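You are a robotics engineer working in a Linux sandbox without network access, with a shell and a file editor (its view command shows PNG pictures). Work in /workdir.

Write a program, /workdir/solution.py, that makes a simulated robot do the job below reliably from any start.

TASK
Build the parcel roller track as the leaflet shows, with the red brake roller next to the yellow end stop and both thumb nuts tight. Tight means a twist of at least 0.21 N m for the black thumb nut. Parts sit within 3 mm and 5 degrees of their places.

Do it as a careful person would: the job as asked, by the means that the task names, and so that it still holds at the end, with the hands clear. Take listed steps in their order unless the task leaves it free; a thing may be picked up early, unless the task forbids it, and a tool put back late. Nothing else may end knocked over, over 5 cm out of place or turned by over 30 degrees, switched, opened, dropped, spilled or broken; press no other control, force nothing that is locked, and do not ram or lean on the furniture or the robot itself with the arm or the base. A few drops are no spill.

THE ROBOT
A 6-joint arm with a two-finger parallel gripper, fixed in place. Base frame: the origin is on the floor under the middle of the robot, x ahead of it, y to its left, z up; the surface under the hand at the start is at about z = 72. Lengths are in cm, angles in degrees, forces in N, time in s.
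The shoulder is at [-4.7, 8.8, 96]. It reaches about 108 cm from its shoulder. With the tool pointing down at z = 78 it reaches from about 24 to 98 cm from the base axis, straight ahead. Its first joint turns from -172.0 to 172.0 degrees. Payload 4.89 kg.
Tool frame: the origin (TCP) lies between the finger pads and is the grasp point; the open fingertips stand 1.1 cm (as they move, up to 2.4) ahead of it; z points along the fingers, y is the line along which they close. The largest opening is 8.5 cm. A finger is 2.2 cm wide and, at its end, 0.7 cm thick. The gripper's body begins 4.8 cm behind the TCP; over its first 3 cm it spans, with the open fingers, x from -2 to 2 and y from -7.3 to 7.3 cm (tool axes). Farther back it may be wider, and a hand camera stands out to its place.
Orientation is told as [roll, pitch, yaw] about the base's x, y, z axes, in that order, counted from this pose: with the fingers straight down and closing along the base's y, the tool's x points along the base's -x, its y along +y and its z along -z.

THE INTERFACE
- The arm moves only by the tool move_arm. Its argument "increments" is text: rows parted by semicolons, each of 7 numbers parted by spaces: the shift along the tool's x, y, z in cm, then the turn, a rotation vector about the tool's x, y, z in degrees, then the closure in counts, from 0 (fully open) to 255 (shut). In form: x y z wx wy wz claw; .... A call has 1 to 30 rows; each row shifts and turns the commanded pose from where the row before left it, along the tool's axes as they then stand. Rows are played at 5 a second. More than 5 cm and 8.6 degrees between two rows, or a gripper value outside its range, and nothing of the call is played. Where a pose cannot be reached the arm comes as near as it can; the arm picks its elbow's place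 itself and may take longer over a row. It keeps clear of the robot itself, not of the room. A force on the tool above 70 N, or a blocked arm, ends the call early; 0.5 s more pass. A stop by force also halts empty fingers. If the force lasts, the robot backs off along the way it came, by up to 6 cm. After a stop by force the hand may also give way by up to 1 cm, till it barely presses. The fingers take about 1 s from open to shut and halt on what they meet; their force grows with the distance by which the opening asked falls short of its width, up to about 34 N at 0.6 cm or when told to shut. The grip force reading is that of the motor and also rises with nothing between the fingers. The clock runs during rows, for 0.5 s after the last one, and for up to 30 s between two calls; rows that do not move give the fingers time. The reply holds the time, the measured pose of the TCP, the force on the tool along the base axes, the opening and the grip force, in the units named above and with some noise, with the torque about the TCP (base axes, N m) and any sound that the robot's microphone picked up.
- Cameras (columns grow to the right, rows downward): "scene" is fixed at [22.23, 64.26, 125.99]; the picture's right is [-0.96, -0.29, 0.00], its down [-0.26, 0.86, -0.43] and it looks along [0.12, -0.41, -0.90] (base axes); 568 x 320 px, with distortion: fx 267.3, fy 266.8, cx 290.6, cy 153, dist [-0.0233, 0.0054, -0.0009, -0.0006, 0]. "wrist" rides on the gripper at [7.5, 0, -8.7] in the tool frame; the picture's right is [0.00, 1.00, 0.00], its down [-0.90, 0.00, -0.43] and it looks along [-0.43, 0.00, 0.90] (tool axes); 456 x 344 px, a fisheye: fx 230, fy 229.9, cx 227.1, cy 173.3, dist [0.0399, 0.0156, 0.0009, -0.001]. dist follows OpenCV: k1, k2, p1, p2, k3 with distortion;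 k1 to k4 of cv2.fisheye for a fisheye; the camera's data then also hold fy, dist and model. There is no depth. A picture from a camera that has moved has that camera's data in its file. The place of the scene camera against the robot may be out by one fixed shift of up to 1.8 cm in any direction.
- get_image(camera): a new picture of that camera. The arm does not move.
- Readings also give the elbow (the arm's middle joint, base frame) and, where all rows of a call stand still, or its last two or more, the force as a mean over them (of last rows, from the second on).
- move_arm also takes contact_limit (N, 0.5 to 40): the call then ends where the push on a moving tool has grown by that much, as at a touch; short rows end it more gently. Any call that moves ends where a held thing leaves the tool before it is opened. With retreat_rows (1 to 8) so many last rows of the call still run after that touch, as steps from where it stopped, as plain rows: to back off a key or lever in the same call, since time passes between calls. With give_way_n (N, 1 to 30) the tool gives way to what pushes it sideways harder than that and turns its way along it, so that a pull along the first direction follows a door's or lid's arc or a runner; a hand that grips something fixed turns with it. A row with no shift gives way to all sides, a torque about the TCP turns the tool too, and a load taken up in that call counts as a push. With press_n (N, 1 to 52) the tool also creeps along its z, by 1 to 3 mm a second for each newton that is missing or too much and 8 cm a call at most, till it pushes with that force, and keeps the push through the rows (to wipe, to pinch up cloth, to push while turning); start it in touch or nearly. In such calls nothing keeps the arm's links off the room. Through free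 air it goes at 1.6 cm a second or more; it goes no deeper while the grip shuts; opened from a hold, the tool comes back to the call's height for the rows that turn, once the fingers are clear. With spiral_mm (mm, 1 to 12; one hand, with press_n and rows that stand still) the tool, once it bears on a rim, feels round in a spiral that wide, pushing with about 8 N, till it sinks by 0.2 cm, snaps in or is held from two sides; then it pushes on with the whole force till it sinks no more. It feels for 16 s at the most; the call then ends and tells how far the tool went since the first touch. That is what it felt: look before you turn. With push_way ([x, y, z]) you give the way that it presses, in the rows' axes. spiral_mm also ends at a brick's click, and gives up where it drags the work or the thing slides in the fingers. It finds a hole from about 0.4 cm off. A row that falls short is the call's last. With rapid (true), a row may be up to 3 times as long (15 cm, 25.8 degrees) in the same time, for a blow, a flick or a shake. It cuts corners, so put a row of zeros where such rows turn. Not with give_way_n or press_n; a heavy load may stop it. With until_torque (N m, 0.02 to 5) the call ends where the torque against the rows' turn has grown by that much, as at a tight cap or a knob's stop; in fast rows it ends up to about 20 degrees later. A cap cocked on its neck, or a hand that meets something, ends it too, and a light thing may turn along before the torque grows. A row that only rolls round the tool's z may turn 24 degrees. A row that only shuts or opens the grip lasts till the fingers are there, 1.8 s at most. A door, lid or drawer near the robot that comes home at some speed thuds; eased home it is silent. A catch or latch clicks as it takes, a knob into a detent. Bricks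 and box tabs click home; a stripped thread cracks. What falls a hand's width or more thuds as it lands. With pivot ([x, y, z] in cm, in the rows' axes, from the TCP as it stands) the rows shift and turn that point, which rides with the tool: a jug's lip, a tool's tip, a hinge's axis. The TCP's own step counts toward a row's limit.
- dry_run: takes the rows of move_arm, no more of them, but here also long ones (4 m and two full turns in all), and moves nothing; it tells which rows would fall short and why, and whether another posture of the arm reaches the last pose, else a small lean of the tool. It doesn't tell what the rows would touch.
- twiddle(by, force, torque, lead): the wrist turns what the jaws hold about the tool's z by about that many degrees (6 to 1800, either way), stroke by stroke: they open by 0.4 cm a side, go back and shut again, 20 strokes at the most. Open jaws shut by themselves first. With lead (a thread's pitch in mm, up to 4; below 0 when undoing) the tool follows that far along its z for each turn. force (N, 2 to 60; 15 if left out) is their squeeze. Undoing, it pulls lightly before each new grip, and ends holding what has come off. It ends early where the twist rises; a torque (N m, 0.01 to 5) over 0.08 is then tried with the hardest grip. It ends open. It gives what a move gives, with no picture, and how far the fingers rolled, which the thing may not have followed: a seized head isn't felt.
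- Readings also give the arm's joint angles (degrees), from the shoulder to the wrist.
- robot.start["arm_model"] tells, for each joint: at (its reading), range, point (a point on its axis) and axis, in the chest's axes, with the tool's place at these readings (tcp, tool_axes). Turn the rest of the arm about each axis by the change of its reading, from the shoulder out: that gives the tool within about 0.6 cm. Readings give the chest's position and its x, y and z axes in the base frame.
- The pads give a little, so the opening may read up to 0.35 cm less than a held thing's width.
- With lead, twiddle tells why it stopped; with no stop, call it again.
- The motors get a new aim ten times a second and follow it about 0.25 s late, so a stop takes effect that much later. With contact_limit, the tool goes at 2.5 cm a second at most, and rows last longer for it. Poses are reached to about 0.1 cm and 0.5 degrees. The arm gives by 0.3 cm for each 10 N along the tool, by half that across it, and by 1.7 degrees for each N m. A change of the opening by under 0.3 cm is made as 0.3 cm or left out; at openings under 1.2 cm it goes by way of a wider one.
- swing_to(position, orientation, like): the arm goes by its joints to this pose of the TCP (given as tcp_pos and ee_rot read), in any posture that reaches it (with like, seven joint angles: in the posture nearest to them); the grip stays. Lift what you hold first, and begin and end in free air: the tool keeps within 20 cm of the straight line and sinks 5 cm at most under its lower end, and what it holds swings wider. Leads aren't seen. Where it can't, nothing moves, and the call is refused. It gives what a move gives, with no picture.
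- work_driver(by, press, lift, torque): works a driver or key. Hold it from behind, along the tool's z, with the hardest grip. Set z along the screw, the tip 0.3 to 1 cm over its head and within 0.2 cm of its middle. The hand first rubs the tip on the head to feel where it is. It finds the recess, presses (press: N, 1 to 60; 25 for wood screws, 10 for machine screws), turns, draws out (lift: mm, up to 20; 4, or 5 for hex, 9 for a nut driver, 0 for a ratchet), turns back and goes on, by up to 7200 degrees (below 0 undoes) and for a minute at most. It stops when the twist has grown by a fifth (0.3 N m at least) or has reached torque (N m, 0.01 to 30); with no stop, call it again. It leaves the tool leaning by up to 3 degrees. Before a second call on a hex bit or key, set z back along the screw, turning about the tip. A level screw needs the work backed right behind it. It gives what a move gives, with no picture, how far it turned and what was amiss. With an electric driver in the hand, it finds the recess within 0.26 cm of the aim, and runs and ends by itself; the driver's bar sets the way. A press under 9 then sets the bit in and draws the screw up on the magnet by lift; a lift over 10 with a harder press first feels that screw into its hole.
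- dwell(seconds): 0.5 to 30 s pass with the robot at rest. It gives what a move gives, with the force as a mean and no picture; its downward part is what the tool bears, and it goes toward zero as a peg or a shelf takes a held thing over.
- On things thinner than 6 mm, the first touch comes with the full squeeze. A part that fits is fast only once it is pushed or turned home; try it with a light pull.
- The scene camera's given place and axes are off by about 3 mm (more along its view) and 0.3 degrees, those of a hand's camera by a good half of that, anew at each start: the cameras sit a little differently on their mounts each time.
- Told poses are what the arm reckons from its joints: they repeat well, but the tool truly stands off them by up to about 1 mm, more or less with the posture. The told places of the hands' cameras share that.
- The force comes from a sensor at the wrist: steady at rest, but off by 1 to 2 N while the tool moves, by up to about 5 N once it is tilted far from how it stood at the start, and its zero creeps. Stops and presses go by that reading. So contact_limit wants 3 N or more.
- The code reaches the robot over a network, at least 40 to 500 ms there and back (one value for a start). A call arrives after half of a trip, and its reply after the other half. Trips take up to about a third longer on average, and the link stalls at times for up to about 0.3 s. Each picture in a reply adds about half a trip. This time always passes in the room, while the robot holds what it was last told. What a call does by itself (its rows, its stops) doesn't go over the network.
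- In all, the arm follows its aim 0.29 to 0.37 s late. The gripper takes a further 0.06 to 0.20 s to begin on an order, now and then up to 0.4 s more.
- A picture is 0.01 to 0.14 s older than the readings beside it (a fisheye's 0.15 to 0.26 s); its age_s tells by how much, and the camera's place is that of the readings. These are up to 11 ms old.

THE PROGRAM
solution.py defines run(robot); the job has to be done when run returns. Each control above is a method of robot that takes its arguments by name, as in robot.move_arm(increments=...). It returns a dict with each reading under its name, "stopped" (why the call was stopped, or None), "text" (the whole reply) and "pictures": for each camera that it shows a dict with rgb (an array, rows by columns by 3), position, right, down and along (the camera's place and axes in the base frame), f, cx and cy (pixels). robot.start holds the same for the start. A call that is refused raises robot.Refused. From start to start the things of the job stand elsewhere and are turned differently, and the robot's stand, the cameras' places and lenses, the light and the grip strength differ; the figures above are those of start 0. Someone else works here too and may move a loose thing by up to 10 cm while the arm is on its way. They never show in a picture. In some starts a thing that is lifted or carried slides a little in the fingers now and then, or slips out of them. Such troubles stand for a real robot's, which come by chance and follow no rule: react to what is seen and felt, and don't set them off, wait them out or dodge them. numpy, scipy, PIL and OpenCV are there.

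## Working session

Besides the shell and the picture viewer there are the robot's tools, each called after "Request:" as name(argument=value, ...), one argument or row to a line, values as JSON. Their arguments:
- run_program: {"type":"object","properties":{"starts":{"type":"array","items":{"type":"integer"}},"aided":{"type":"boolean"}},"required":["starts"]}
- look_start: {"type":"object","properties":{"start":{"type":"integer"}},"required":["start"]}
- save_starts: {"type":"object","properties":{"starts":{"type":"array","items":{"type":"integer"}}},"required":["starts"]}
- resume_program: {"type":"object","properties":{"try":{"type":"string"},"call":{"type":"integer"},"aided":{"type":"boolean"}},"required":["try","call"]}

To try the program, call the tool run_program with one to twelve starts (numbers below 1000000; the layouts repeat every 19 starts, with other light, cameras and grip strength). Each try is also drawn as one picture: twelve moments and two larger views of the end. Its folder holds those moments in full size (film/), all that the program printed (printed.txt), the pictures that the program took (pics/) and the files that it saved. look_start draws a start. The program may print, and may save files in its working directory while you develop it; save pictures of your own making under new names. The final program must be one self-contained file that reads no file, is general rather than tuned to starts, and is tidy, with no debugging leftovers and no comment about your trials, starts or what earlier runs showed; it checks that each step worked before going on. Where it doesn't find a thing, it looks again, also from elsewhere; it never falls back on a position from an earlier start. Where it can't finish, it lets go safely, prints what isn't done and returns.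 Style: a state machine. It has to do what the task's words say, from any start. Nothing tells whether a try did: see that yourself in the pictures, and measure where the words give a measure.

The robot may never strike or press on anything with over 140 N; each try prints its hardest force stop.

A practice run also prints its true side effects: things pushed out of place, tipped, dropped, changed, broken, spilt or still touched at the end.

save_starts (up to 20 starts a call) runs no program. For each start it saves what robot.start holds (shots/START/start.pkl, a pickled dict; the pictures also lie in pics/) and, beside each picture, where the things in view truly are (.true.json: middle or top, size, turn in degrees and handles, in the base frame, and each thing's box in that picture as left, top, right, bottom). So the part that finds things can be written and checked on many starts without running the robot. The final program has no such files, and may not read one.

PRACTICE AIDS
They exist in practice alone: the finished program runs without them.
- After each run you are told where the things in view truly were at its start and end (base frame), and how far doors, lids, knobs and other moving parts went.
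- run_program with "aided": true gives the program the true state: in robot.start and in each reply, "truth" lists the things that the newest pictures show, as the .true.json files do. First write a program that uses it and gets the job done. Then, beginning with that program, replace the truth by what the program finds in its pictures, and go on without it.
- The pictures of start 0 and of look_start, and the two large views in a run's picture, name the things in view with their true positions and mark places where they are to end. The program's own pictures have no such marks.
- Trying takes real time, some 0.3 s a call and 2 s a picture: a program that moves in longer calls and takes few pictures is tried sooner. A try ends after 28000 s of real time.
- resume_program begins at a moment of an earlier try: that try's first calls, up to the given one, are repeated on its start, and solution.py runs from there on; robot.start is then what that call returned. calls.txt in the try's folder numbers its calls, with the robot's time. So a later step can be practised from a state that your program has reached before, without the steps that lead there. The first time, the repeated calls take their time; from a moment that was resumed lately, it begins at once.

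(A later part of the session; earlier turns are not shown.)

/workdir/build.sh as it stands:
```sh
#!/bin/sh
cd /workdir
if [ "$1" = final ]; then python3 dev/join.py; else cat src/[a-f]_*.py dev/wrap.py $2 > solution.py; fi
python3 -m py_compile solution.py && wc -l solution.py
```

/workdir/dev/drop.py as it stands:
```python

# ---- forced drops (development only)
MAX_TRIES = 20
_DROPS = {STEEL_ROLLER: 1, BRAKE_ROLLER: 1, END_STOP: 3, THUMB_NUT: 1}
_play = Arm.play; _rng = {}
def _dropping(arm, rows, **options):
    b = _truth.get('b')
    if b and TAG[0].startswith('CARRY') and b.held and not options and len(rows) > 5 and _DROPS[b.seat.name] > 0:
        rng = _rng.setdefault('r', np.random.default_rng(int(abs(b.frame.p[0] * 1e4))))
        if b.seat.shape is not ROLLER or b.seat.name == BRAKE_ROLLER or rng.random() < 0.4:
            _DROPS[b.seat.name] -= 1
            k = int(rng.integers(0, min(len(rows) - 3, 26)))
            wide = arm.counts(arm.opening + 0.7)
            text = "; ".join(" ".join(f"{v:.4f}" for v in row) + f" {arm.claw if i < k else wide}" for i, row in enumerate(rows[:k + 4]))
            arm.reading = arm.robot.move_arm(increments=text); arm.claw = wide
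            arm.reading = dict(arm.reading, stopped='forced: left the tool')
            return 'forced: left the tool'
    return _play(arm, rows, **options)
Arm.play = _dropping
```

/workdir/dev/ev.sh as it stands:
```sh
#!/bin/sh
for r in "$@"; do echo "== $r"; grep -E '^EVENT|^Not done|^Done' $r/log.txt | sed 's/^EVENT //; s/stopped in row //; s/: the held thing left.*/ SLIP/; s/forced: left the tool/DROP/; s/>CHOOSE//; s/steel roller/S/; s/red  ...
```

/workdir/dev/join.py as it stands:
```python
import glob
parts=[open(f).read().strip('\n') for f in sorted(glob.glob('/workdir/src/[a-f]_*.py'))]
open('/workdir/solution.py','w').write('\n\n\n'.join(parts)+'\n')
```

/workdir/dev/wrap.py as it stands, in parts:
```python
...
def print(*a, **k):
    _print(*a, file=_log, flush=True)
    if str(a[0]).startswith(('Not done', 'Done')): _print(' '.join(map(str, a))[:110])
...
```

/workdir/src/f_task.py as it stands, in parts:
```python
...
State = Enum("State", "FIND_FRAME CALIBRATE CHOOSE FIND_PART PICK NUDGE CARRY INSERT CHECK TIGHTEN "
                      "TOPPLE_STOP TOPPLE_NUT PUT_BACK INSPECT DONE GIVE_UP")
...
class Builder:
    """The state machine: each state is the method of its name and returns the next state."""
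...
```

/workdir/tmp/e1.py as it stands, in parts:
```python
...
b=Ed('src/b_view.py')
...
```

Request:
run_program(
  starts=[304,305,306,307,308,309,310,311,312,313,314,315],
)

```text
start 304: the program ran to its end; ended at 749 s after 219 calls; force stops 0; side effects: none; picture: runs/027_start304/film.png
truly, at the start (base frame, cm): roller track frame middle [43.8, 52.8, 76.8], turned -2.0 degrees; steel track roller middle [-2.5, 49.7, 74.8], turned 0.0 degrees; steel track roller middle [8.7, 49.8, 74.8], turned 0.0 degrees; steel track roller middle [14.3, 49.8, 74.8], turned 0.0 degrees; steel track roller middle [19.9, 49.8, 74.8], turned 0.0 degrees; red brake roller middle [3.1, 49.7, 74.8], turned 0.0 degrees; yellow end stop middle [66.7, 50.4, 73.8], turned -1.0 degrees; black thumb nut middle [73.6, 46.3, 73.2], turned -91.0 degrees; black thumb nut middle [73.7, 54.3, 73.2], turned -91.0 degrees
truly, at the end (base frame, cm): roller track frame middle [43.8, 52.8, 76.8], turned -2.0 degrees; steel track roller middle [30.6, 53.3, 75.8], turned -2.0 degrees; steel track roller middle [35.8, 53.2, 75.8], turned -3.0 degrees; steel track roller middle [41.0, 53.0, 75.8], turned -2.0 degrees; steel track roller middle [46.2, 52.8, 75.8], turned -2.0 degrees; red brake roller middle [51.4, 52.6, 75.8], turned -2.0 degrees; yellow end stop middle [57.7, 52.3, 78.4], turned -2.0 degrees; black thumb nut middle [57.9, 57.3, 80.6], turned -48.0 degrees; black thumb nut middle [57.5, 47.3, 80.6], turned -57.0 degrees; roller track leaflet middle [55.4, 81.5, 85.3], turned -12.0 degrees; roller cradle middle [8.7, 49.8, 73.8], turned 0.0 degrees; end stop tray middle [70.2, 50.4, 72.4], turned -1.0 degrees
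Done: the track is built and both thumb nuts are tight.

start 305: the program ran to its end; ended at 739 s after 220 calls; force stops 0; side effects: none; picture: runs/027_start305/film.png
truly, at the start (base frame, cm): roller track frame middle [60.2, 25.6, 76.8], turned -52.0 degrees; steel track roller middle [32.7, 63.0, 74.8], turned -49.0 degrees; steel track roller middle [40.0, 54.5, 74.8], turned -49.0 degrees; steel track roller middle [43.7, 50.3, 74.8], turned -49.0 degrees; steel track roller middle [47.3, 46.1, 74.8], turned -49.0 degrees; red brake roller middle [36.3, 58.8, 74.8], turned -49.0 degrees; yellow end stop middle [80.8, 13.1, 73.8], turned -44.0 degrees; black thumb nut middle [83.0, 5.3, 73.2], turned -134.0 degrees; black thumb nut middle [88.6, 11.0, 73.2], turned -134.0 degrees; end stop tray middle [83.3, 10.6, 72.4], turned -44.0 degrees
truly, at the end (base frame, cm): roller track frame middle [60.2, 25.6, 76.8], turned -52.0 degrees; steel track roller middle [52.1, 36.0, 75.8], turned -52.0 degrees; steel track roller middle [55.3, 31.9, 75.8], turned -52.0 degrees; steel track roller middle [58.5, 27.8, 75.8], turned -52.0 degrees; steel track roller middle [61.6, 23.7, 75.8], turned -52.0 degrees; red brake roller middle [64.9, 19.6, 75.8], turned -52.0 degrees; yellow end stop middle [68.7, 14.6, 78.4], turned -52.0 degrees; black thumb nut middle [64.7, 11.5, 80.6], turned -114.0 degrees; black thumb nut middle [72.6, 17.6, 80.6], turned -119.0 degrees; roller track leaflet middle [86.8, 45.5, 85.3], turned -59.0 degrees; roller cradle middle [40.0, 54.5, 73.8], turned -49.0 degrees; end stop tray middle [83.3, 10.6, 72.4], turned -44.0 degrees
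Done: the track is built and both thumb nuts are tight.

start 306: the program ran to its end; ended at 788 s after 237 calls; force stops 0; side effects: none; picture: runs/027_start306/film.png
truly, at the start (base frame, cm): roller track frame middle [45.8, 68.4, 76.8], turned 1.0 degrees; steel track roller middle [0.5, 64.2, 74.8], turned 11.0 degrees; steel track roller middle [11.5, 66.2, 74.8], turned 11.0 degrees; steel track roller middle [17.0, 67.2, 74.8], turned 11.0 degrees; steel track roller middle [22.5, 68.3, 74.8], turned 11.0 degrees; red brake roller middle [6.0, 65.2, 74.8], turned 11.0 degrees; yellow end stop middle [68.0, 65.0, 73.8], turned 0.0 degrees; black thumb nut middle [75.0, 61.0, 73.2], turned -90.0 degrees; black thumb nut middle [75.0, 69.0, 73.2], turned -90.0 degrees; roller cradle middle [11.5, 66.2, 73.8], turned 11.0 degrees
truly, at the end (base frame, cm): roller track frame middle [45.8, 68.4, 76.8], turned 1.0 degrees; steel track roller middle [32.6, 68.2, 75.8], turned 0.0 degrees; steel track roller middle [37.8, 68.5, 75.8], turned 1.0 degrees; steel track roller middle [43.0, 68.5, 75.8], turned 1.0 degrees; steel track roller middle [48.1, 68.4, 75.8], turned -179.0 degrees; red brake roller middle [53.4, 68.5, 75.8], turned 1.0 degrees; yellow end stop middle [59.6, 68.6, 78.4], turned 1.0 degrees; black thumb nut middle [59.6, 73.6, 80.6], turned -58.0 degrees; black thumb nut middle [59.7, 63.6, 80.6], turned -61.0 degrees; roller track leaflet middle [46.2, 93.8, 85.3], turned -2.0 degrees; roller cradle middle [11.5, 66.2, 73.8], turned 10.0 degrees; end stop tray middle [71.5, 65.0, 72.4], turned 0.0 degrees
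Done: the track is built and both thumb nuts are tight.

start 307: the program ran to its end; ended at 691 s after 217 calls; force stops 0; side effects: none; picture: runs/027_start307/film.png
truly, at the start (base frame, cm): roller track frame middle [39.8, 69.1, 76.8], turned -4.0 degrees; steel track roller middle [-5.2, 67.6, 74.8], turned -10.0 degrees; steel track roller middle [5.8, 65.8, 74.8], turned -10.0 degrees; steel track roller middle [11.4, 64.8, 74.8], turned -10.0 degrees; steel track roller middle [16.9, 63.9, 74.8], turned -10.0 degrees; red brake roller middle [0.3, 66.7, 74.8], turned -10.0 degrees; yellow end stop middle [63.0, 63.3, 73.8], turned 1.0 degrees; black thumb nut middle [70.0, 59.4, 73.2], turned -89.0 degrees; black thumb nut middle [69.9, 67.4, 73.2], turned -89.0 degrees
truly, at the end (base frame, cm): roller track frame middle [39.8, 69.1, 76.8], turned -4.0 degrees; steel track roller middle [26.7, 69.9, 75.8], turned -3.0 degrees; steel track roller middle [31.9, 69.6, 75.8], turned -4.0 degrees; steel track roller middle [37.1, 69.4, 75.8], turned -4.0 degrees; steel track roller middle [42.2, 69.0, 75.8], turned -3.0 degrees; red brake roller middle [47.5, 68.6, 75.8], turned -4.0 degrees; yellow end stop middle [53.8, 68.3, 78.4], turned -4.0 degrees; black thumb nut middle [54.0, 73.2, 80.6], turned -61.0 degrees; black thumb nut middle [53.4, 63.3, 80.6], turned -66.0 degrees; roller track leaflet middle [49.0, 92.6, 85.3], turned -5.0 degrees; roller cradle middle [6.0, 65.7, 73.8], turned -9.0 degrees; end stop tray middle [66.5, 63.4, 72.4], turned 1.0 degrees
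Done: the track is built and both thumb nuts are tight.

start 308: the program ran to its end; ended at 710 s after 220 calls; force stops 0; side effects: none; picture: runs/027_start308/film.png
truly, at the start (base frame, cm): roller track frame middle [65.0, 29.4, 76.8], turned -48.0 degrees; steel track roller middle [40.9, 68.2, 74.8], turned -49.0 degrees; steel track roller middle [48.3, 59.8, 74.8], turned -49.0 degrees; steel track roller middle [52.0, 55.6, 74.8], turned -49.0 degrees; steel track roller middle [55.7, 51.4, 74.8], turned -49.0 degrees; red brake roller middle [44.6, 64.0, 74.8], turned -49.0 degrees; yellow end stop middle [83.4, 15.6, 73.8], turned -45.0 degrees; black thumb nut middle [85.6, 7.8, 73.2], turned -135.0 degrees; black thumb nut middle [91.2, 13.5, 73.2], turned -135.0 degrees; end stop tray middle [85.9, 13.1, 72.4], turned -45.0 degrees
truly, at the end (base frame, cm): roller track frame middle [65.0, 29.4, 76.8], turned -47.0 degrees; steel track roller middle [56.1, 39.2, 75.8], turned -47.0 degrees; steel track roller middle [59.5, 35.3, 75.8], turned -47.0 degrees; steel track roller middle [63.1, 31.5, 75.8], turned -47.0 degrees; steel track roller middle [66.6, 27.7, 75.8], turned -47.0 degrees; red brake roller middle [70.2, 23.9, 75.8], turned -47.0 degrees; yellow end stop middle [74.5, 19.2, 78.4], turned -47.0 degrees; black thumb nut middle [70.7, 15.8, 80.6], turned -118.0 degrees; black thumb nut middle [78.1, 22.6, 80.6], turned -116.0 degrees; roller cradle middle [48.2, 59.9, 73.8], turned -49.0 degrees; end stop tray middle [85.9, 13.1, 72.4], turned -45.0 degrees; roller track leaflet middle [98.6, 43.5, 85.3], turned -42.0 degrees
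Done: the track is built and both thumb nuts are tight.

start 309: the program ran to its end; ended at 741 s after 229 calls; force stops 0; side effects: none; picture: runs/027_start309/film.png
truly, at the start (base frame, cm): roller track frame middle [34.5, 59.0, 76.8], turned 3.0 degrees; steel track roller middle [-11.9, 53.1, 74.8], turned 1.0 degrees; steel track roller middle [-0.7, 53.3, 74.8], turned 1.0 degrees; steel track roller middle [4.9, 53.3, 74.8], turned 1.0 degrees; steel track roller middle [10.5, 53.4, 74.8], turned 1.0 degrees; red brake roller middle [-6.3, 53.2, 74.8], turned 1.0 degrees; yellow end stop middle [58.0, 60.2, 73.8], turned 2.0 degrees; black thumb nut middle [65.2, 56.5, 73.2], turned -88.0 degrees; black thumb nut middle [64.9, 64.5, 73.2], turned -88.0 degrees; roller cradle middle [-0.7, 53.3, 73.8], turned 1.0 degrees
truly, at the end (base frame, cm): roller track frame middle [34.5, 59.0, 76.8], turned 3.0 degrees; steel track roller middle [21.3, 58.4, 75.8], turned 3.0 degrees; steel track roller middle [26.5, 58.7, 75.8], turned 3.0 degrees; steel track roller middle [31.7, 58.9, 75.8], turned 3.0 degrees; steel track roller middle [36.8, 59.2, 75.8], turned 3.0 degrees; red brake roller middle [42.0, 59.4, 75.8], turned 3.0 degrees; yellow end stop middle [48.4, 59.7, 78.4], turned 3.0 degrees; black thumb nut middle [48.6, 54.7, 80.6], turned -52.0 degrees; black thumb nut middle [48.1, 64.6, 80.6], turned -60.0 degrees; roller track leaflet middle [28.5, 92.5, 85.3], turned -11.0 degrees; roller cradle middle [-0.7, 53.3, 73.8], turned 1.0 degrees; end stop tray middle [61.5, 60.4, 72.4], turned 2.0 degrees
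Done: the track is built and both thumb nuts are tight.

start 310: the program ran to its end; ended at 741 s after 231 calls; force stops 0; side effects: none; picture: runs/027_start310/film.png
truly, at the start (base frame, cm): roller track frame middle [40.0, 66.0, 76.8], turned 0.0 degrees; steel track roller middle [-6.0, 63.0, 74.8], turned 4.0 degrees; steel track roller middle [5.2, 63.7, 74.8], turned 4.0 degrees; steel track roller middle [10.8, 64.1, 74.8], turned 4.0 degrees; steel track roller middle [16.3, 64.4, 74.8], turned 4.0 degrees; red brake roller middle [-0.4, 63.4, 74.8], turned 4.0 degrees; yellow end stop middle [62.7, 63.7, 73.8], turned 2.0 degrees; black thumb nut middle [69.9, 59.9, 73.2], turned -88.0 degrees; black thumb nut middle [69.6, 67.9, 73.2], turned -88.0 degrees
truly, at the end (base frame, cm): roller track frame middle [40.1, 66.0, 76.8], turned -1.0 degrees; steel track roller middle [26.9, 66.0, 75.8], turned -1.0 degrees; steel track roller middle [32.1, 66.1, 75.8], turned 0.0 degrees; steel track roller middle [37.3, 66.0, 75.8], turned 0.0 degrees; steel track roller middle [42.5, 66.0, 75.8], turned -1.0 degrees; red brake roller middle [47.7, 65.9, 75.8], turned -1.0 degrees; yellow end stop middle [54.0, 65.8, 78.4], turned -1.0 degrees; black thumb nut middle [54.0, 70.9, 80.6], turned -61.0 degrees; black thumb nut middle [53.9, 60.9, 80.6], turned -63.0 degrees; roller track leaflet middle [52.1, 92.3, 85.3], turned 6.0 degrees; roller cradle middle [5.2, 63.7, 73.8], turned 4.0 degrees; end stop tray middle [66.2, 63.8, 72.4], turned 2.0 degrees
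Done: the track is built and both thumb nuts are tight.

start 311: the program ran to its end; ended at 697 s after 219 calls; force stops 0; side effects: none; picture: runs/027_start311/film.png
truly, at the start (base frame, cm): roller track frame middle [45.0, 53.2, 76.8], turned -6.0 degrees; steel track roller middle [0.2, 52.7, 74.8], turned -5.0 degrees; steel track roller middle [11.3, 51.7, 74.8], turned -5.0 degrees; steel track roller middle [16.9, 51.3, 74.8], turned -5.0 degrees; steel track roller middle [22.5, 50.8, 74.8], turned -5.0 degrees; red brake roller middle [5.8, 52.2, 74.8], turned -5.0 degrees; yellow end stop middle [68.0, 55.0, 73.8], turned 0.0 degrees; black thumb nut middle [75.0, 51.0, 73.2], turned -90.0 degrees; black thumb nut middle [75.0, 59.0, 73.2], turned -90.0 degrees; roller cradle middle [11.3, 51.7, 73.8], turned -5.0 degrees
truly, at the end (base frame, cm): roller track frame middle [45.0, 53.2, 76.8], turned -6.0 degrees; steel track roller middle [31.9, 54.6, 75.8], turned -6.0 degrees; steel track roller middle [37.1, 54.0, 75.8], turned -6.0 degrees; steel track roller middle [42.3, 53.6, 75.8], turned -6.0 degrees; steel track roller middle [47.5, 53.0, 75.8], turned -6.0 degrees; red brake roller middle [52.6, 52.5, 75.8], turned -6.0 degrees; yellow end stop middle [58.8, 51.8, 78.4], turned -6.0 degrees; black thumb nut middle [58.4, 46.8, 80.6], turned -64.0 degrees; black thumb nut middle [59.4, 56.8, 80.6], turned -67.0 degrees; roller cradle middle [11.3, 51.7, 73.8], turned -5.0 degrees; roller track leaflet middle [56.0, 85.3, 85.3], turned -13.0 degrees; end stop tray middle [71.5, 55.0, 72.4], turned 0.0 degrees
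Done: the track is built and both thumb nuts are tight.

start 312: the program ran to its end; ended at 681 s after 218 calls; force stops 0; side effects: none; picture: runs/027_start312/film.png
truly, at the start (base frame, cm): roller track frame middle [34.2, 67.9, 76.8], turned 3.0 degrees; steel track roller middle [-11.2, 66.0, 74.8], turned 0.0 degrees; steel track roller middle [0.0, 65.9, 74.8], turned 0.0 degrees; steel track roller middle [5.6, 65.9, 74.8], turned 0.0 degrees; steel track roller middle [11.2, 65.8, 74.8], turned 0.0 degrees; red brake roller middle [-5.6, 65.9, 74.8], turned 0.0 degrees; yellow end stop middle [57.1, 69.7, 73.8], turned -2.0 degrees; black thumb nut middle [64.0, 65.5, 73.2], turned -92.0 degrees; black thumb nut middle [64.3, 73.5, 73.2], turned -92.0 degrees
truly, at the end (base frame, cm): roller track frame middle [34.2, 67.9, 76.8], turned 3.0 degrees; steel track roller middle [21.0, 67.2, 75.8], turned 3.0 degrees; steel track roller middle [26.2, 67.6, 75.8], turned 3.0 degrees; steel track roller middle [31.4, 67.8, 75.8], turned 3.0 degrees; steel track roller middle [36.6, 68.0, 75.8], turned 3.0 degrees; red brake roller middle [41.8, 68.4, 75.8], turned 3.0 degrees; yellow end stop middle [48.1, 68.7, 78.4], turned 3.0 degrees; black thumb nut middle [48.4, 63.6, 80.6], turned -61.0 degrees; black thumb nut middle [47.8, 73.6, 80.6], turned -68.0 degrees; roller cradle middle [0.0, 65.9, 73.8], turned 0.0 degrees; roller track leaflet middle [44.0, 101.7, 85.3], turned -20.0 degrees; end stop tray middle [60.6, 69.6, 72.4], turned -2.0 degrees
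Done: the track is built and both thumb nuts are tight.

start 313: the program ran to its end; ended at 723 s after 236 calls; force stops 0; side effects: none; picture: runs/027_start313/film.png
truly, at the start (base frame, cm): roller track frame middle [39.5, 49.8, 76.8], turned -7.0 degrees; steel track roller middle [-6.2, 63.8, 74.8], turned 1.0 degrees; steel track roller middle [5.0, 64.0, 74.8], turned 1.0 degrees; steel track roller middle [10.6, 64.2, 74.8], turned 1.0 degrees; steel track roller middle [16.2, 64.3, 74.8], turned 1.0 degrees; red brake roller middle [-0.6, 63.9, 74.8], turned 1.0 degrees; yellow end stop middle [63.0, 55.0, 73.8], turned 0.0 degrees; black thumb nut middle [70.0, 51.0, 73.2], turned -90.0 degrees; black thumb nut middle [70.0, 59.0, 73.2], turned -90.0 degrees; roller cradle middle [5.0, 64.0, 73.8], turned 1.0 degrees
truly, at the end (base frame, cm): roller track frame middle [39.5, 49.9, 76.8], turned -7.0 degrees; steel track roller middle [26.3, 51.3, 75.8], turned -6.0 degrees; steel track roller middle [31.5, 50.8, 75.8], turned -6.0 degrees; steel track roller middle [36.7, 50.2, 75.8], turned -6.0 degrees; steel track roller middle [41.9, 49.7, 75.8], turned -7.0 degrees; red brake roller middle [47.0, 49.1, 75.8], turned -6.0 degrees; yellow end stop middle [53.2, 48.2, 78.4], turned -7.0 degrees; black thumb nut middle [52.7, 43.3, 80.6], turned -62.0 degrees; black thumb nut middle [53.8, 53.2, 80.6], turned -65.0 degrees; roller cradle middle [5.0, 64.0, 73.8], turned 1.0 degrees; roller track leaflet middle [44.3, 85.8, 85.3], turned 7.0 degrees; end stop tray middle [66.5, 55.0, 72.4], turned 0.0 degrees
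Done: the track is built and both thumb nuts are tight.

start 314: the program ran to its end; ended at 761 s after 223 calls; force stops 0; side effects: none; picture: runs/027_start314/film.png
truly, at the start (base frame, cm): roller track frame middle [38.6, 53.4, 76.8], turned 5.0 degrees; steel track roller middle [-5.9, 52.7, 74.8], turned 0.0 degrees; steel track roller middle [5.3, 52.6, 74.8], turned 0.0 degrees; steel track roller middle [10.9, 52.5, 74.8], turned 0.0 degrees; steel track roller middle [16.5, 52.5, 74.8], turned 0.0 degrees; red brake roller middle [-0.3, 52.6, 74.8], turned 0.0 degrees; yellow end stop middle [62.8, 55.3, 73.8], turned 4.0 degrees; black thumb nut middle [70.0, 51.7, 73.2], turned -86.0 degrees; black thumb nut middle [69.5, 59.7, 73.2], turned -86.0 degrees; roller cradle middle [5.3, 52.6, 73.8], turned 0.0 degrees
truly, at the end (base frame, cm): roller track frame middle [38.6, 53.4, 76.8], turned 5.0 degrees; steel track roller middle [25.5, 52.3, 75.8], turned 5.0 degrees; steel track roller middle [30.6, 52.8, 75.8], turned 5.0 degrees; steel track roller middle [35.8, 53.1, 75.8], turned 5.0 degrees; steel track roller middle [41.0, 53.6, 75.8], turned 5.0 degrees; red brake roller middle [46.2, 54.0, 75.8], turned 5.0 degrees; yellow end stop middle [52.5, 54.5, 78.4], turned 5.0 degrees; black thumb nut middle [52.9, 49.6, 80.6], turned -48.0 degrees; black thumb nut middle [52.0, 59.5, 80.6], turned -54.0 degrees; roller cradle middle [5.4, 52.6, 73.8], turned -1.0 degrees; roller track leaflet middle [41.3, 87.9, 85.3], turned 13.0 degrees; end stop tray middle [66.3, 55.5, 72.4], turned 4.0 degrees
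Done: the track is built and both thumb nuts are tight.

start 315: the program ran to its end; ended at 669 s after 216 calls; force stops 0; side effects: none; picture: runs/027_start315/film.png
truly, at the start (base frame, cm): roller track frame middle [38.0, 56.0, 76.8], turned 0.0 degrees; steel track roller middle [-6.4, 62.8, 74.8], turned -6.0 degrees; steel track roller middle [4.7, 61.7, 74.8], turned -6.0 degrees; steel track roller middle [10.3, 61.1, 74.8], turned -6.0 degrees; steel track roller middle [15.9, 60.6, 74.8], turned -6.0 degrees; red brake roller middle [-0.8, 62.2, 74.8], turned -6.0 degrees; yellow end stop middle [60.7, 59.9, 73.8], turned -2.0 degrees; black thumb nut middle [67.6, 55.6, 73.2], turned -92.0 degrees; black thumb nut middle [67.9, 63.6, 73.2], turned -92.0 degrees; end stop tray middle [64.2, 59.8, 72.4], turned -2.0 degrees
truly, at the end (base frame, cm): roller track frame middle [38.0, 56.0, 76.8], turned 0.0 degrees; steel track roller middle [24.9, 56.0, 75.8], turned 0.0 degrees; steel track roller middle [30.0, 56.0, 75.8], turned 0.0 degrees; steel track roller middle [35.3, 56.0, 75.8], turned 0.0 degrees; steel track roller middle [40.5, 56.0, 75.8], turned 0.0 degrees; red brake roller middle [45.6, 56.1, 75.8], turned 0.0 degrees; yellow end stop middle [52.0, 56.2, 78.4], turned 0.0 degrees; black thumb nut middle [52.0, 51.1, 80.6], turned -60.0 degrees; black thumb nut middle [51.9, 61.1, 80.6], turned -65.0 degrees; roller cradle middle [4.8, 61.7, 73.8], turned -6.0 degrees; roller track leaflet middle [51.0, 85.1, 85.3], turned 6.0 degrees; end stop tray middle [64.2, 59.8, 72.4], turned -2.0 degrees
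Done: the track is built and both thumb nuts are tight.
```

```bash
cd /workdir && sh dev/ev.sh runs/027* | paste - - | sed 's/== runs\///'
```

```text
027_start304	Done|
027_start305	Done|
027_start306	CARRY S 6 SLIP|unconf|Done|
027_start307	Done|
027_start308	Done|
027_start309	unconf|FIND_PART nut |Done|
027_start310	unconf|FIND_PART nut |Done|
027_start311	Done|
027_start312	Done|
027_start313	unconf|FIND_PART nut |Done|
027_start314	unconf|Done|
027_start315	Done|
```

```bash
cd /workdir && for s in 309 310 313 314; do echo $s; grep -B7 -A12 'EVENT unconf' runs/027_start$s/log.txt | grep -E 'thumb 0|steel 0|end s 0|unconf|red b 0' | cut -c1-80 | head -7; done; python3 - <<'EOF'
import glob,re,numpy as np
rows={}
for r in sorted(glob.glob('/workdir/runs/027*')):
    t=open(r+'/log.txt').read(); t=t[t.rindex('STATE INSPECT'):]
    for m in re.finditer(r'  seen (\w+)[^\[]*\[([^\]]*)\]',t):
        p=[float(v) for v in m.group(2).split()]; rows.setdefault(m.group(1),[]).append(p+[int(r[-3:])])
R=np.array(rows['steel']+rows['red']); slots=np.array([-13.2,-8,-2.8,2.4,7.6]); dx=R[:,0]-slots[np.abs(R[:,:1]-slots).argmin(1)]
print('roller dx',dx.mean().round(3),dx.std().round(3),'dy',R[:,1].mean().round(3),R[:,1].std().round(3),'worst',R[np.argsort(-np.abs(R[:,1]))[:8]][:,[1,3]].tolist())
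S=np.array(rows['end']); print('stop',S[:,:3].mean(0).round(2),S[:,:3].std(0).round(2))
EOF
```

```text
309
      thumb 0.66 [54.08 17.19  0.76] y-3 t0  
      thumb 0.39 [57.87 -1.9   3.44] y-3 t0  
      thumb 0.39 [60.15 -1.7   2.04] y-3 t0 
EVENT unconfirmed thumb 0.05 [30.6   4.15  1.27] y-3 t0 
      thumb 0.91 [25.07  7.45  1.29] y-3 t0  
      thumb 0.39 [33.92 -8.87  0.35] y78 t83  
310
      thumb 0.81 [29.89 -5.81  1.2 ] y0 t0  
      thumb 0.35 [ 16.2  -24.36   0.85] y0 t0 
EVENT unconfirmed thumb 0.13 [29.88 -5.81  1.2 ] y0 t0 
      thumb 0.91 [24.28  2.28  1.25] y0 t1  
      thumb 0.47 [24.98 15.04  4.9 ] y0 t176  
313
      thumb 0.82 [29.29 12.71  1.31] y7 t0  
      thumb 0.63 [48.33 27.81  2.74] y7 t1  
      thumb 0.36 [14.13 28.18  5.56] y7 t0 
EVENT unconfirmed thumb 0.29 [29.28 12.69  1.36] y7 t1 
      thumb 0.88 [25.    5.43  1.36] y7 t0  
      thumb 0.44 [34.05 -0.07  0.21] y40 t89  
314
      red b 0.75 [-38.7    2.76   2.82] y-5 t0  
      steel 0.73 [-33.14   2.25   2.84] y-5 t1  
      steel 0.53 [-41.62   2.45   4.38] y-6 t0  
      steel 0.52 [-44.54   2.71   3.91] y-7 t1 
EVENT unconfirmed steel 0.29 [-41.56   2.4    3.75] y-6 t0 
  close steel 0.59 [-33.18   2.23   2.9 ] y-5 t1 
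roller dx 0.022 0.031 dy 0.024 0.062 worst [[0.18, 313.0], [0.14, 313.0], [0.13, 306.0], [-0.13, 313.0], [-0.12, 307.0], [0.12, 309.0], [-0.11, 310.0], [0.1, 311.0]]
stop [13.93  0.04  6.39] [0.03 0.06 0.03]
```

```bash
cd /workdir && sed -i 's/^MAX_TRIES = 20/MAX_TRIES = 16/; s/STEEL_ROLLER: 1, BRAKE_ROLLER: 1, END_STOP: 3, THUMB_NUT: 1/STEEL_ROLLER: 3, BRAKE_ROLLER: 2, END_STOP: 1, THUMB_NUT: 1/; s/rng.random() < 0.4/rng.random() < 0.6/' dev/drop.py && cat >> dev/drop.py <<'EOF'
def _no_tighten(b):
    b.tight.add(b.seat); return State.CHOOSE
Builder.tighten = _no_tighten
EOF
./build.sh dev dev/drop.py
```

```text
1747 solution.py
```

Request:
run_program(
  starts=[119,120,121,122,123,124,125,126],
  aided=true,
)

```text
start 119: the program ran to its end; ended at 700 s after 344 calls; force stops 0; side effects: none; picture: runs/028_start119/film.png
truly, at the start (base frame, cm): roller track frame middle [34.5, 59.0, 76.8], turned 3.0 degrees; steel track roller middle [-11.9, 53.1, 74.8], turned 1.0 degrees; steel track roller middle [-0.7, 53.3, 74.8], turned 1.0 degrees; steel track roller middle [4.9, 53.3, 74.8], turned 1.0 degrees; steel track roller middle [10.5, 53.4, 74.8], turned 1.0 degrees; red brake roller middle [-6.3, 53.2, 74.8], turned 1.0 degrees; yellow end stop middle [58.0, 60.2, 73.8], turned 2.0 degrees; black thumb nut middle [65.2, 56.5, 73.2], turned -88.0 degrees; black thumb nut middle [64.9, 64.5, 73.2], turned -88.0 degrees; roller cradle middle [-0.7, 53.3, 73.8], turned 1.0 degrees
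truly, at the end (base frame, cm): roller track frame middle [34.5, 59.0, 76.8], turned 3.0 degrees; steel track roller middle [21.3, 58.5, 75.8], turned 3.0 degrees; steel track roller middle [26.5, 58.6, 75.8], turned 3.0 degrees; steel track roller middle [31.7, 58.9, 75.8], turned 2.0 degrees; steel track roller middle [36.9, 59.1, 75.8], turned -177.0 degrees; red brake roller middle [42.1, 59.3, 75.8], turned 3.0 degrees; yellow end stop middle [48.4, 59.7, 78.4], turned -177.0 degrees; black thumb nut middle [48.6, 54.7, 81.3], turned -46.0 degrees; black thumb nut middle [48.1, 64.6, 81.3], turned -44.0 degrees; roller track leaflet middle [28.5, 92.5, 85.3], turned -11.0 degrees; roller cradle middle [-0.7, 53.3, 73.8], turned 1.0 degrees; end stop tray middle [61.6, 60.3, 72.4], turned 2.0 degrees
Done: the track is built and both thumb nuts are tight.

start 120: the program ran to its end; ended at 599 s after 306 calls; force stops 0; side effects: none; picture: runs/028_start120/film.png
truly, at the start (base frame, cm): roller track frame middle [40.0, 66.0, 76.8], turned 0.0 degrees; steel track roller middle [-6.0, 63.0, 74.8], turned 4.0 degrees; steel track roller middle [5.2, 63.7, 74.8], turned 4.0 degrees; steel track roller middle [10.8, 64.1, 74.8], turned 4.0 degrees; steel track roller middle [16.3, 64.4, 74.8], turned 4.0 degrees; red brake roller middle [-0.4, 63.4, 74.8], turned 4.0 degrees; yellow end stop middle [62.7, 63.7, 73.8], turned 2.0 degrees; black thumb nut middle [69.9, 59.9, 73.2], turned -88.0 degrees; black thumb nut middle [69.6, 67.9, 73.2], turned -88.0 degrees; roller cradle middle [5.2, 63.7, 73.8], turned 4.0 degrees
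truly, at the end (base frame, cm): roller track frame middle [39.9, 65.9, 76.8], turned -1.0 degrees; steel track roller middle [26.7, 66.1, 75.8], turned -1.0 degrees; steel track roller middle [32.0, 66.1, 75.8], turned -1.0 degrees; steel track roller middle [37.1, 65.9, 75.8], turned -1.0 degrees; steel track roller middle [42.3, 65.8, 75.8], turned -1.0 degrees; red brake roller middle [47.5, 65.7, 75.8], turned -1.0 degrees; yellow end stop middle [53.8, 65.7, 78.4], turned -1.0 degrees; black thumb nut middle [53.7, 60.6, 81.3], turned -46.0 degrees; black thumb nut middle [53.9, 70.6, 81.3], turned 50.0 degrees; roller track leaflet middle [52.1, 92.3, 85.3], turned 6.0 degrees; roller cradle middle [5.2, 63.7, 73.8], turned 4.0 degrees; end stop tray middle [66.2, 63.8, 72.4], turned 2.0 degrees
Done: the track is built and both thumb nuts are tight.

start 121: the program ran to its end; ended at 553 s after 307 calls; force stops 0; side effects: none; picture: runs/028_start121/film.png
truly, at the start (base frame, cm): roller track frame middle [45.0, 53.2, 76.8], turned -6.0 degrees; steel track roller middle [0.2, 52.7, 74.8], turned -5.0 degrees; steel track roller middle [11.3, 51.7, 74.8], turned -5.0 degrees; steel track roller middle [16.9, 51.3, 74.8], turned -5.0 degrees; steel track roller middle [22.5, 50.8, 74.8], turned -5.0 degrees; red brake roller middle [5.8, 52.2, 74.8], turned -5.0 degrees; yellow end stop middle [68.0, 55.0, 73.8], turned 0.0 degrees; black thumb nut middle [75.0, 51.0, 73.2], turned -90.0 degrees; black thumb nut middle [75.0, 59.0, 73.2], turned -90.0 degrees; roller cradle middle [11.3, 51.7, 73.8], turned -5.0 degrees
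truly, at the end (base frame, cm): roller track frame middle [45.0, 53.2, 76.8], turned -6.0 degrees; steel track roller middle [31.9, 54.6, 75.8], turned -6.0 degrees; steel track roller middle [37.1, 54.0, 75.8], turned -6.0 degrees; steel track roller middle [42.2, 53.5, 75.8], turned -6.0 degrees; steel track roller middle [47.5, 53.0, 75.8], turned -6.0 degrees; red brake roller middle [52.6, 52.4, 75.8], turned -6.0 degrees; yellow end stop middle [58.8, 51.7, 78.4], turned -7.0 degrees; black thumb nut middle [58.3, 46.8, 81.3], turned -30.0 degrees; black thumb nut middle [59.4, 56.7, 81.3], turned -48.0 degrees; roller cradle middle [11.3, 51.7, 73.8], turned -5.0 degrees; roller track leaflet middle [56.0, 85.3, 85.3], turned -13.0 degrees; end stop tray middle [71.5, 55.0, 72.4], turned 0.0 degrees
Done: the track is built and both thumb nuts are tight.

start 122: the program ran to its end; ended at 529 s after 297 calls; force stops 0; side effects: none; picture: runs/028_start122/film.png
truly, at the start (base frame, cm): roller track frame middle [34.2, 67.9, 76.8], turned 3.0 degrees; steel track roller middle [-11.2, 66.0, 74.8], turned 0.0 degrees; steel track roller middle [0.0, 65.9, 74.8], turned 0.0 degrees; steel track roller middle [5.6, 65.9, 74.8], turned 0.0 degrees; steel track roller middle [11.2, 65.8, 74.8], turned 0.0 degrees; red brake roller middle [-5.6, 65.9, 74.8], turned 0.0 degrees; yellow end stop middle [57.1, 69.7, 73.8], turned -2.0 degrees; black thumb nut middle [64.0, 65.5, 73.2], turned -92.0 degrees; black thumb nut middle [64.3, 73.5, 73.2], turned -92.0 degrees
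truly, at the end (base frame, cm): roller track frame middle [34.2, 67.9, 76.8], turned 3.0 degrees; steel track roller middle [21.1, 67.2, 75.8], turned 3.0 degrees; steel track roller middle [31.5, 67.8, 75.8], turned 3.0 degrees; steel track roller middle [36.6, 68.0, 75.8], turned 3.0 degrees; steel track roller middle [26.2, 67.4, 75.8], turned 3.0 degrees; red brake roller middle [41.8, 68.2, 75.8], turned 3.0 degrees; yellow end stop middle [48.2, 68.6, 78.4], turned 3.0 degrees; black thumb nut middle [48.4, 63.6, 81.3], turned 76.0 degrees; black thumb nut middle [47.9, 73.6, 81.3], turned -50.0 degrees; roller cradle middle [0.0, 65.9, 73.8], turned 0.0 degrees; roller track leaflet middle [44.0, 101.7, 85.3], turned -20.0 degrees; end stop tray middle [61.0, 69.0, 72.4], turned -1.0 degrees
Done: the track is built and both thumb nuts are tight.

start 123: the program ran to its end; ended at 1470 s after 607 calls; force stops 0; side effects: none; picture: runs/028_start123/film.png
truly, at the start (base frame, cm): roller track frame middle [39.5, 49.8, 76.8], turned -7.0 degrees; steel track roller middle [-6.2, 63.8, 74.8], turned 1.0 degrees; steel track roller middle [5.0, 64.0, 74.8], turned 1.0 degrees; steel track roller middle [10.6, 64.2, 74.8], turned 1.0 degrees; steel track roller middle [16.2, 64.3, 74.8], turned 1.0 degrees; red brake roller middle [-0.6, 63.9, 74.8], turned 1.0 degrees; yellow end stop middle [63.0, 55.0, 73.8], turned 0.0 degrees; black thumb nut middle [70.0, 51.0, 73.2], turned -90.0 degrees; black thumb nut middle [70.0, 59.0, 73.2], turned -90.0 degrees
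truly, at the end (base frame, cm): roller track frame middle [39.5, 49.9, 76.8], turned -6.0 degrees; steel track roller middle [26.3, 51.5, 75.8], turned 173.0 degrees; steel track roller middle [31.6, 50.9, 75.8], turned -6.0 degrees; steel track roller middle [41.9, 49.7, 75.8], turned -6.0 degrees; steel track roller middle [36.8, 50.3, 75.8], turned -6.0 degrees; red brake roller middle [47.0, 49.0, 75.8], turned -6.0 degrees; yellow end stop middle [53.3, 48.3, 78.4], turned -6.0 degrees; black thumb nut middle [52.7, 43.3, 81.3], turned 16.0 degrees; black thumb nut middle [53.9, 53.3, 81.3], turned -37.0 degrees; roller cradle middle [5.1, 64.0, 73.8], turned 1.0 degrees; roller track leaflet middle [44.3, 85.8, 85.3], turned 7.0 degrees; end stop tray middle [70.9, 55.0, 72.4], turned 12.0 degrees
Done: the track is built and both thumb nuts are tight.

start 124: the program ran to its end; ended at 889 s after 432 calls; force stops 0; side effects: none; picture: runs/028_start124/film.png
truly, at the start (base frame, cm): roller track frame middle [38.6, 53.4, 76.8], turned 5.0 degrees; steel track roller middle [-5.9, 52.7, 74.8], turned 0.0 degrees; steel track roller middle [5.3, 52.6, 74.8], turned 0.0 degrees; steel track roller middle [10.9, 52.5, 74.8], turned 0.0 degrees; steel track roller middle [16.5, 52.5, 74.8], turned 0.0 degrees; red brake roller middle [-0.3, 52.6, 74.8], turned 0.0 degrees; yellow end stop middle [62.8, 55.3, 73.8], turned 4.0 degrees; black thumb nut middle [70.0, 51.7, 73.2], turned -86.0 degrees; black thumb nut middle [69.5, 59.7, 73.2], turned -86.0 degrees; roller cradle middle [5.3, 52.6, 73.8], turned 0.0 degrees
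truly, at the end (base frame, cm): roller track frame middle [38.1, 53.4, 76.8], turned 5.0 degrees; steel track roller middle [25.0, 52.2, 75.8], turned -175.0 degrees; steel track roller middle [30.2, 52.7, 75.8], turned 5.0 degrees; steel track roller middle [35.4, 53.1, 75.8], turned 5.0 degrees; steel track roller middle [40.6, 53.5, 75.8], turned 5.0 degrees; red brake roller middle [45.7, 54.1, 75.8], turned -175.0 degrees; yellow end stop middle [52.0, 54.6, 78.4], turned 5.0 degrees; black thumb nut middle [51.5, 59.6, 81.3], turned -43.0 degrees; black thumb nut middle [52.4, 49.6, 81.3], turned -39.0 degrees; roller cradle middle [4.9, 52.6, 73.8], turned -1.0 degrees; roller track leaflet middle [41.3, 87.9, 85.3], turned 13.0 degrees; end stop tray middle [66.3, 55.5, 72.4], turned 4.0 degrees
Done: the track is built and both thumb nuts are tight.

start 125: the program ran to its end; ended at 1618 s after 594 calls; force stops 0; side effects: track nut1 on the floor; picture: runs/028_start125/film.png
truly, at the start (base frame, cm): roller track frame middle [38.0, 56.0, 76.8], turned 0.0 degrees; steel track roller middle [-6.4, 62.8, 74.8], turned -6.0 degrees; steel track roller middle [4.7, 61.7, 74.8], turned -6.0 degrees; steel track roller middle [10.3, 61.1, 74.8], turned -6.0 degrees; steel track roller middle [15.9, 60.6, 74.8], turned -6.0 degrees; red brake roller middle [-0.8, 62.2, 74.8], turned -6.0 degrees; yellow end stop middle [60.7, 59.9, 73.8], turned -2.0 degrees; black thumb nut middle [67.6, 55.6, 73.2], turned -92.0 degrees; black thumb nut middle [67.9, 63.6, 73.2], turned -92.0 degrees
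truly, at the end (base frame, cm): roller track frame middle [38.0, 56.0, 76.8], turned 0.0 degrees; steel track roller middle [24.8, 55.9, 75.8], turned 0.0 degrees; steel track roller middle [35.2, 56.1, 75.8], turned 0.0 degrees; steel track roller middle [40.4, 56.1, 75.8], turned 0.0 degrees; steel track roller middle [30.0, 56.0, 75.8], turned -180.0 degrees; red brake roller middle [45.6, 56.1, 75.8], turned -180.0 degrees; yellow end stop middle [52.0, 56.1, 78.4], turned 0.0 degrees; black thumb nut middle [51.9, 51.1, 81.3], turned -54.0 degrees; roller cradle middle [4.7, 61.7, 73.8], turned -6.0 degrees
Not done: 1 x thumb nut to fit

start 126: the program ran to its end; ended at 912 s after 382 calls; force stops 0; side effects: none; picture: runs/028_start126/film.png
truly, at the start (base frame, cm): roller track frame middle [39.7, 67.9, 76.8], turned 6.0 degrees; steel track roller middle [-6.3, 76.7, 74.8], turned -2.0 degrees; steel track roller middle [4.9, 76.4, 74.8], turned -2.0 degrees; steel track roller middle [10.5, 76.3, 74.8], turned -2.0 degrees; steel track roller middle [16.1, 76.1, 74.8], turned -2.0 degrees; red brake roller middle [-0.7, 76.6, 74.8], turned -2.0 degrees; yellow end stop middle [63.0, 65.0, 73.8], turned 0.0 degrees; black thumb nut middle [70.0, 61.0, 73.2], turned -90.0 degrees; black thumb nut middle [70.0, 69.0, 73.2], turned -90.0 degrees
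truly, at the end (base frame, cm): roller track frame middle [39.7, 67.9, 76.8], turned 6.0 degrees; steel track roller middle [-4.9, 64.4, 76.1], turned 5.0 degrees; steel track roller middle [31.7, 67.0, 75.8], turned 6.0 degrees; steel track roller middle [36.9, 67.7, 75.8], turned 6.0 degrees; steel track roller middle [42.1, 68.2, 75.8], turned 6.0 degrees; red brake roller middle [-0.7, 76.6, 74.8], turned -2.0 degrees; yellow end stop middle [63.0, 65.0, 73.8], turned 0.0 degrees; black thumb nut middle [70.0, 61.0, 73.2], turned -90.0 degrees; black thumb nut middle [70.0, 69.0, 73.2], turned -90.0 degrees; new waybill label middle [96.5, 59.5, 79.5], turned 0.0 degrees; red tape gun middle [83.6, 65.3, 74.9], turned 92.0 degrees; end stop tray middle [66.5, 65.0, 72.4], turned 0.0 degrees; label feeder middle [96.5, 62.1, 75.7], turned 0.0 degrees
Not done: 1 x steel roller to fit, 1 x red brake roller to fit, 1 x end stop to fit, 2 x thumb nut to fit
```

```bash
cd /workdir && sh dev/ev.sh runs/028* | paste - - | sed 's/== runs\///; s/CARRY //g'
```

```text
028_start119	2 S DROP|S 11 SLIP|S DROP|2 R DROP|stop DROP|CARRY>TOPPLE_STOP stop |TOPPLE_STOP stop |nut DROP|Done|
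028_start120	2 S DROP|2 R DROP|stop DROP|nut DROP|CARRY>TOPPLE_NUT nut |TOPPLE_NUT nut |Done|
028_start121	3 S DROP|2 R DROP|stop DROP|nut DROP|Done|
028_start122	3 S DROP|FIND_PART S |2 R DROP|stop DROP|unconf|nut DROP|Done|
028_start123	2 S DROP|FIND_PART S |S DROP|2 R DROP|stop DROP|BLOCKED|FIND_PART stop |BLOCKED|PICK stop |PICK>NUDGE stop |NUDGE stop |PICK>NUDGE stop |NUDGE stop |nut DROP|CARRY>TOPPLE_NUT nut |TOPPLE_NUT nut |CARRY>TOPPLE_NUT nut |TOPPLE_NUT nut |CARRY>TOPPLE_NUT nut |TOPPLE_NUT nut |CARRY>TOPPLE_NUT nut |TOPPLE_NUT nut |CARRY>TOPPLE_NUT nut |TOPPLE_NUT nut |CARRY>TOPPLE_NUT nut |TOPPLE_NUT nut |CARRY>TOPPLE_NUT nut |TOPPLE_NUT nut |CARRY>TOPPLE_NUT nut |TOPPLE_NUT nut |CARRY>TOPPLE_NUT nut |TOPPLE_NUT nut |CARRY>TOPPLE_NUT nut |TOPPLE_NUT nut |CARRY>TOPPLE_NUT nut |TOPPLE_NUT nut |CARRY>TOPPLE_NUT nut |TOPPLE_NUT nut |Done|
028_start124	3 S DROP|R DROP|PICK>NUDGE R |NUDGE R |PICK>NUDGE R |NUDGE R |PICK R |PICK>NUDGE R |NUDGE R |R DROP|stop DROP|nut DROP|PICK>NUDGE nut |NUDGE nut |PICK>NUDGE nut |NUDGE nut |2 INSERT>nut |INSERT>PUT_BACK nut |PUT_BACK>TOPPLE_NUT nut |TOPPLE_NUT nut |Done|
028_start125	3 S DROP|2 R DROP|stop DROP|nut DROP|no grip 0.25 4.59|PICK nut |3 unconf|FIND_PART nut |7 unconf|FIND_PART nut |2 unconf|FIND_PART nut |5 unconf|FIND_PART nut |2 unconf|FIND_PART nut |8 unconf|FIND_PART nut |CHOOSE>GIVE_UP nut |Not done: 1 x nut to fit|
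028_start126	3 S DROP|3 unconf|FIND_PART S |3 unconf|FIND_PART S |6 unconf|FIND_PART S |CHOOSE>GIVE_UP S |Not done: 1 x S to fit, 1 x R to fit, 1 x stop to fit, 2 x nut to fit|
```

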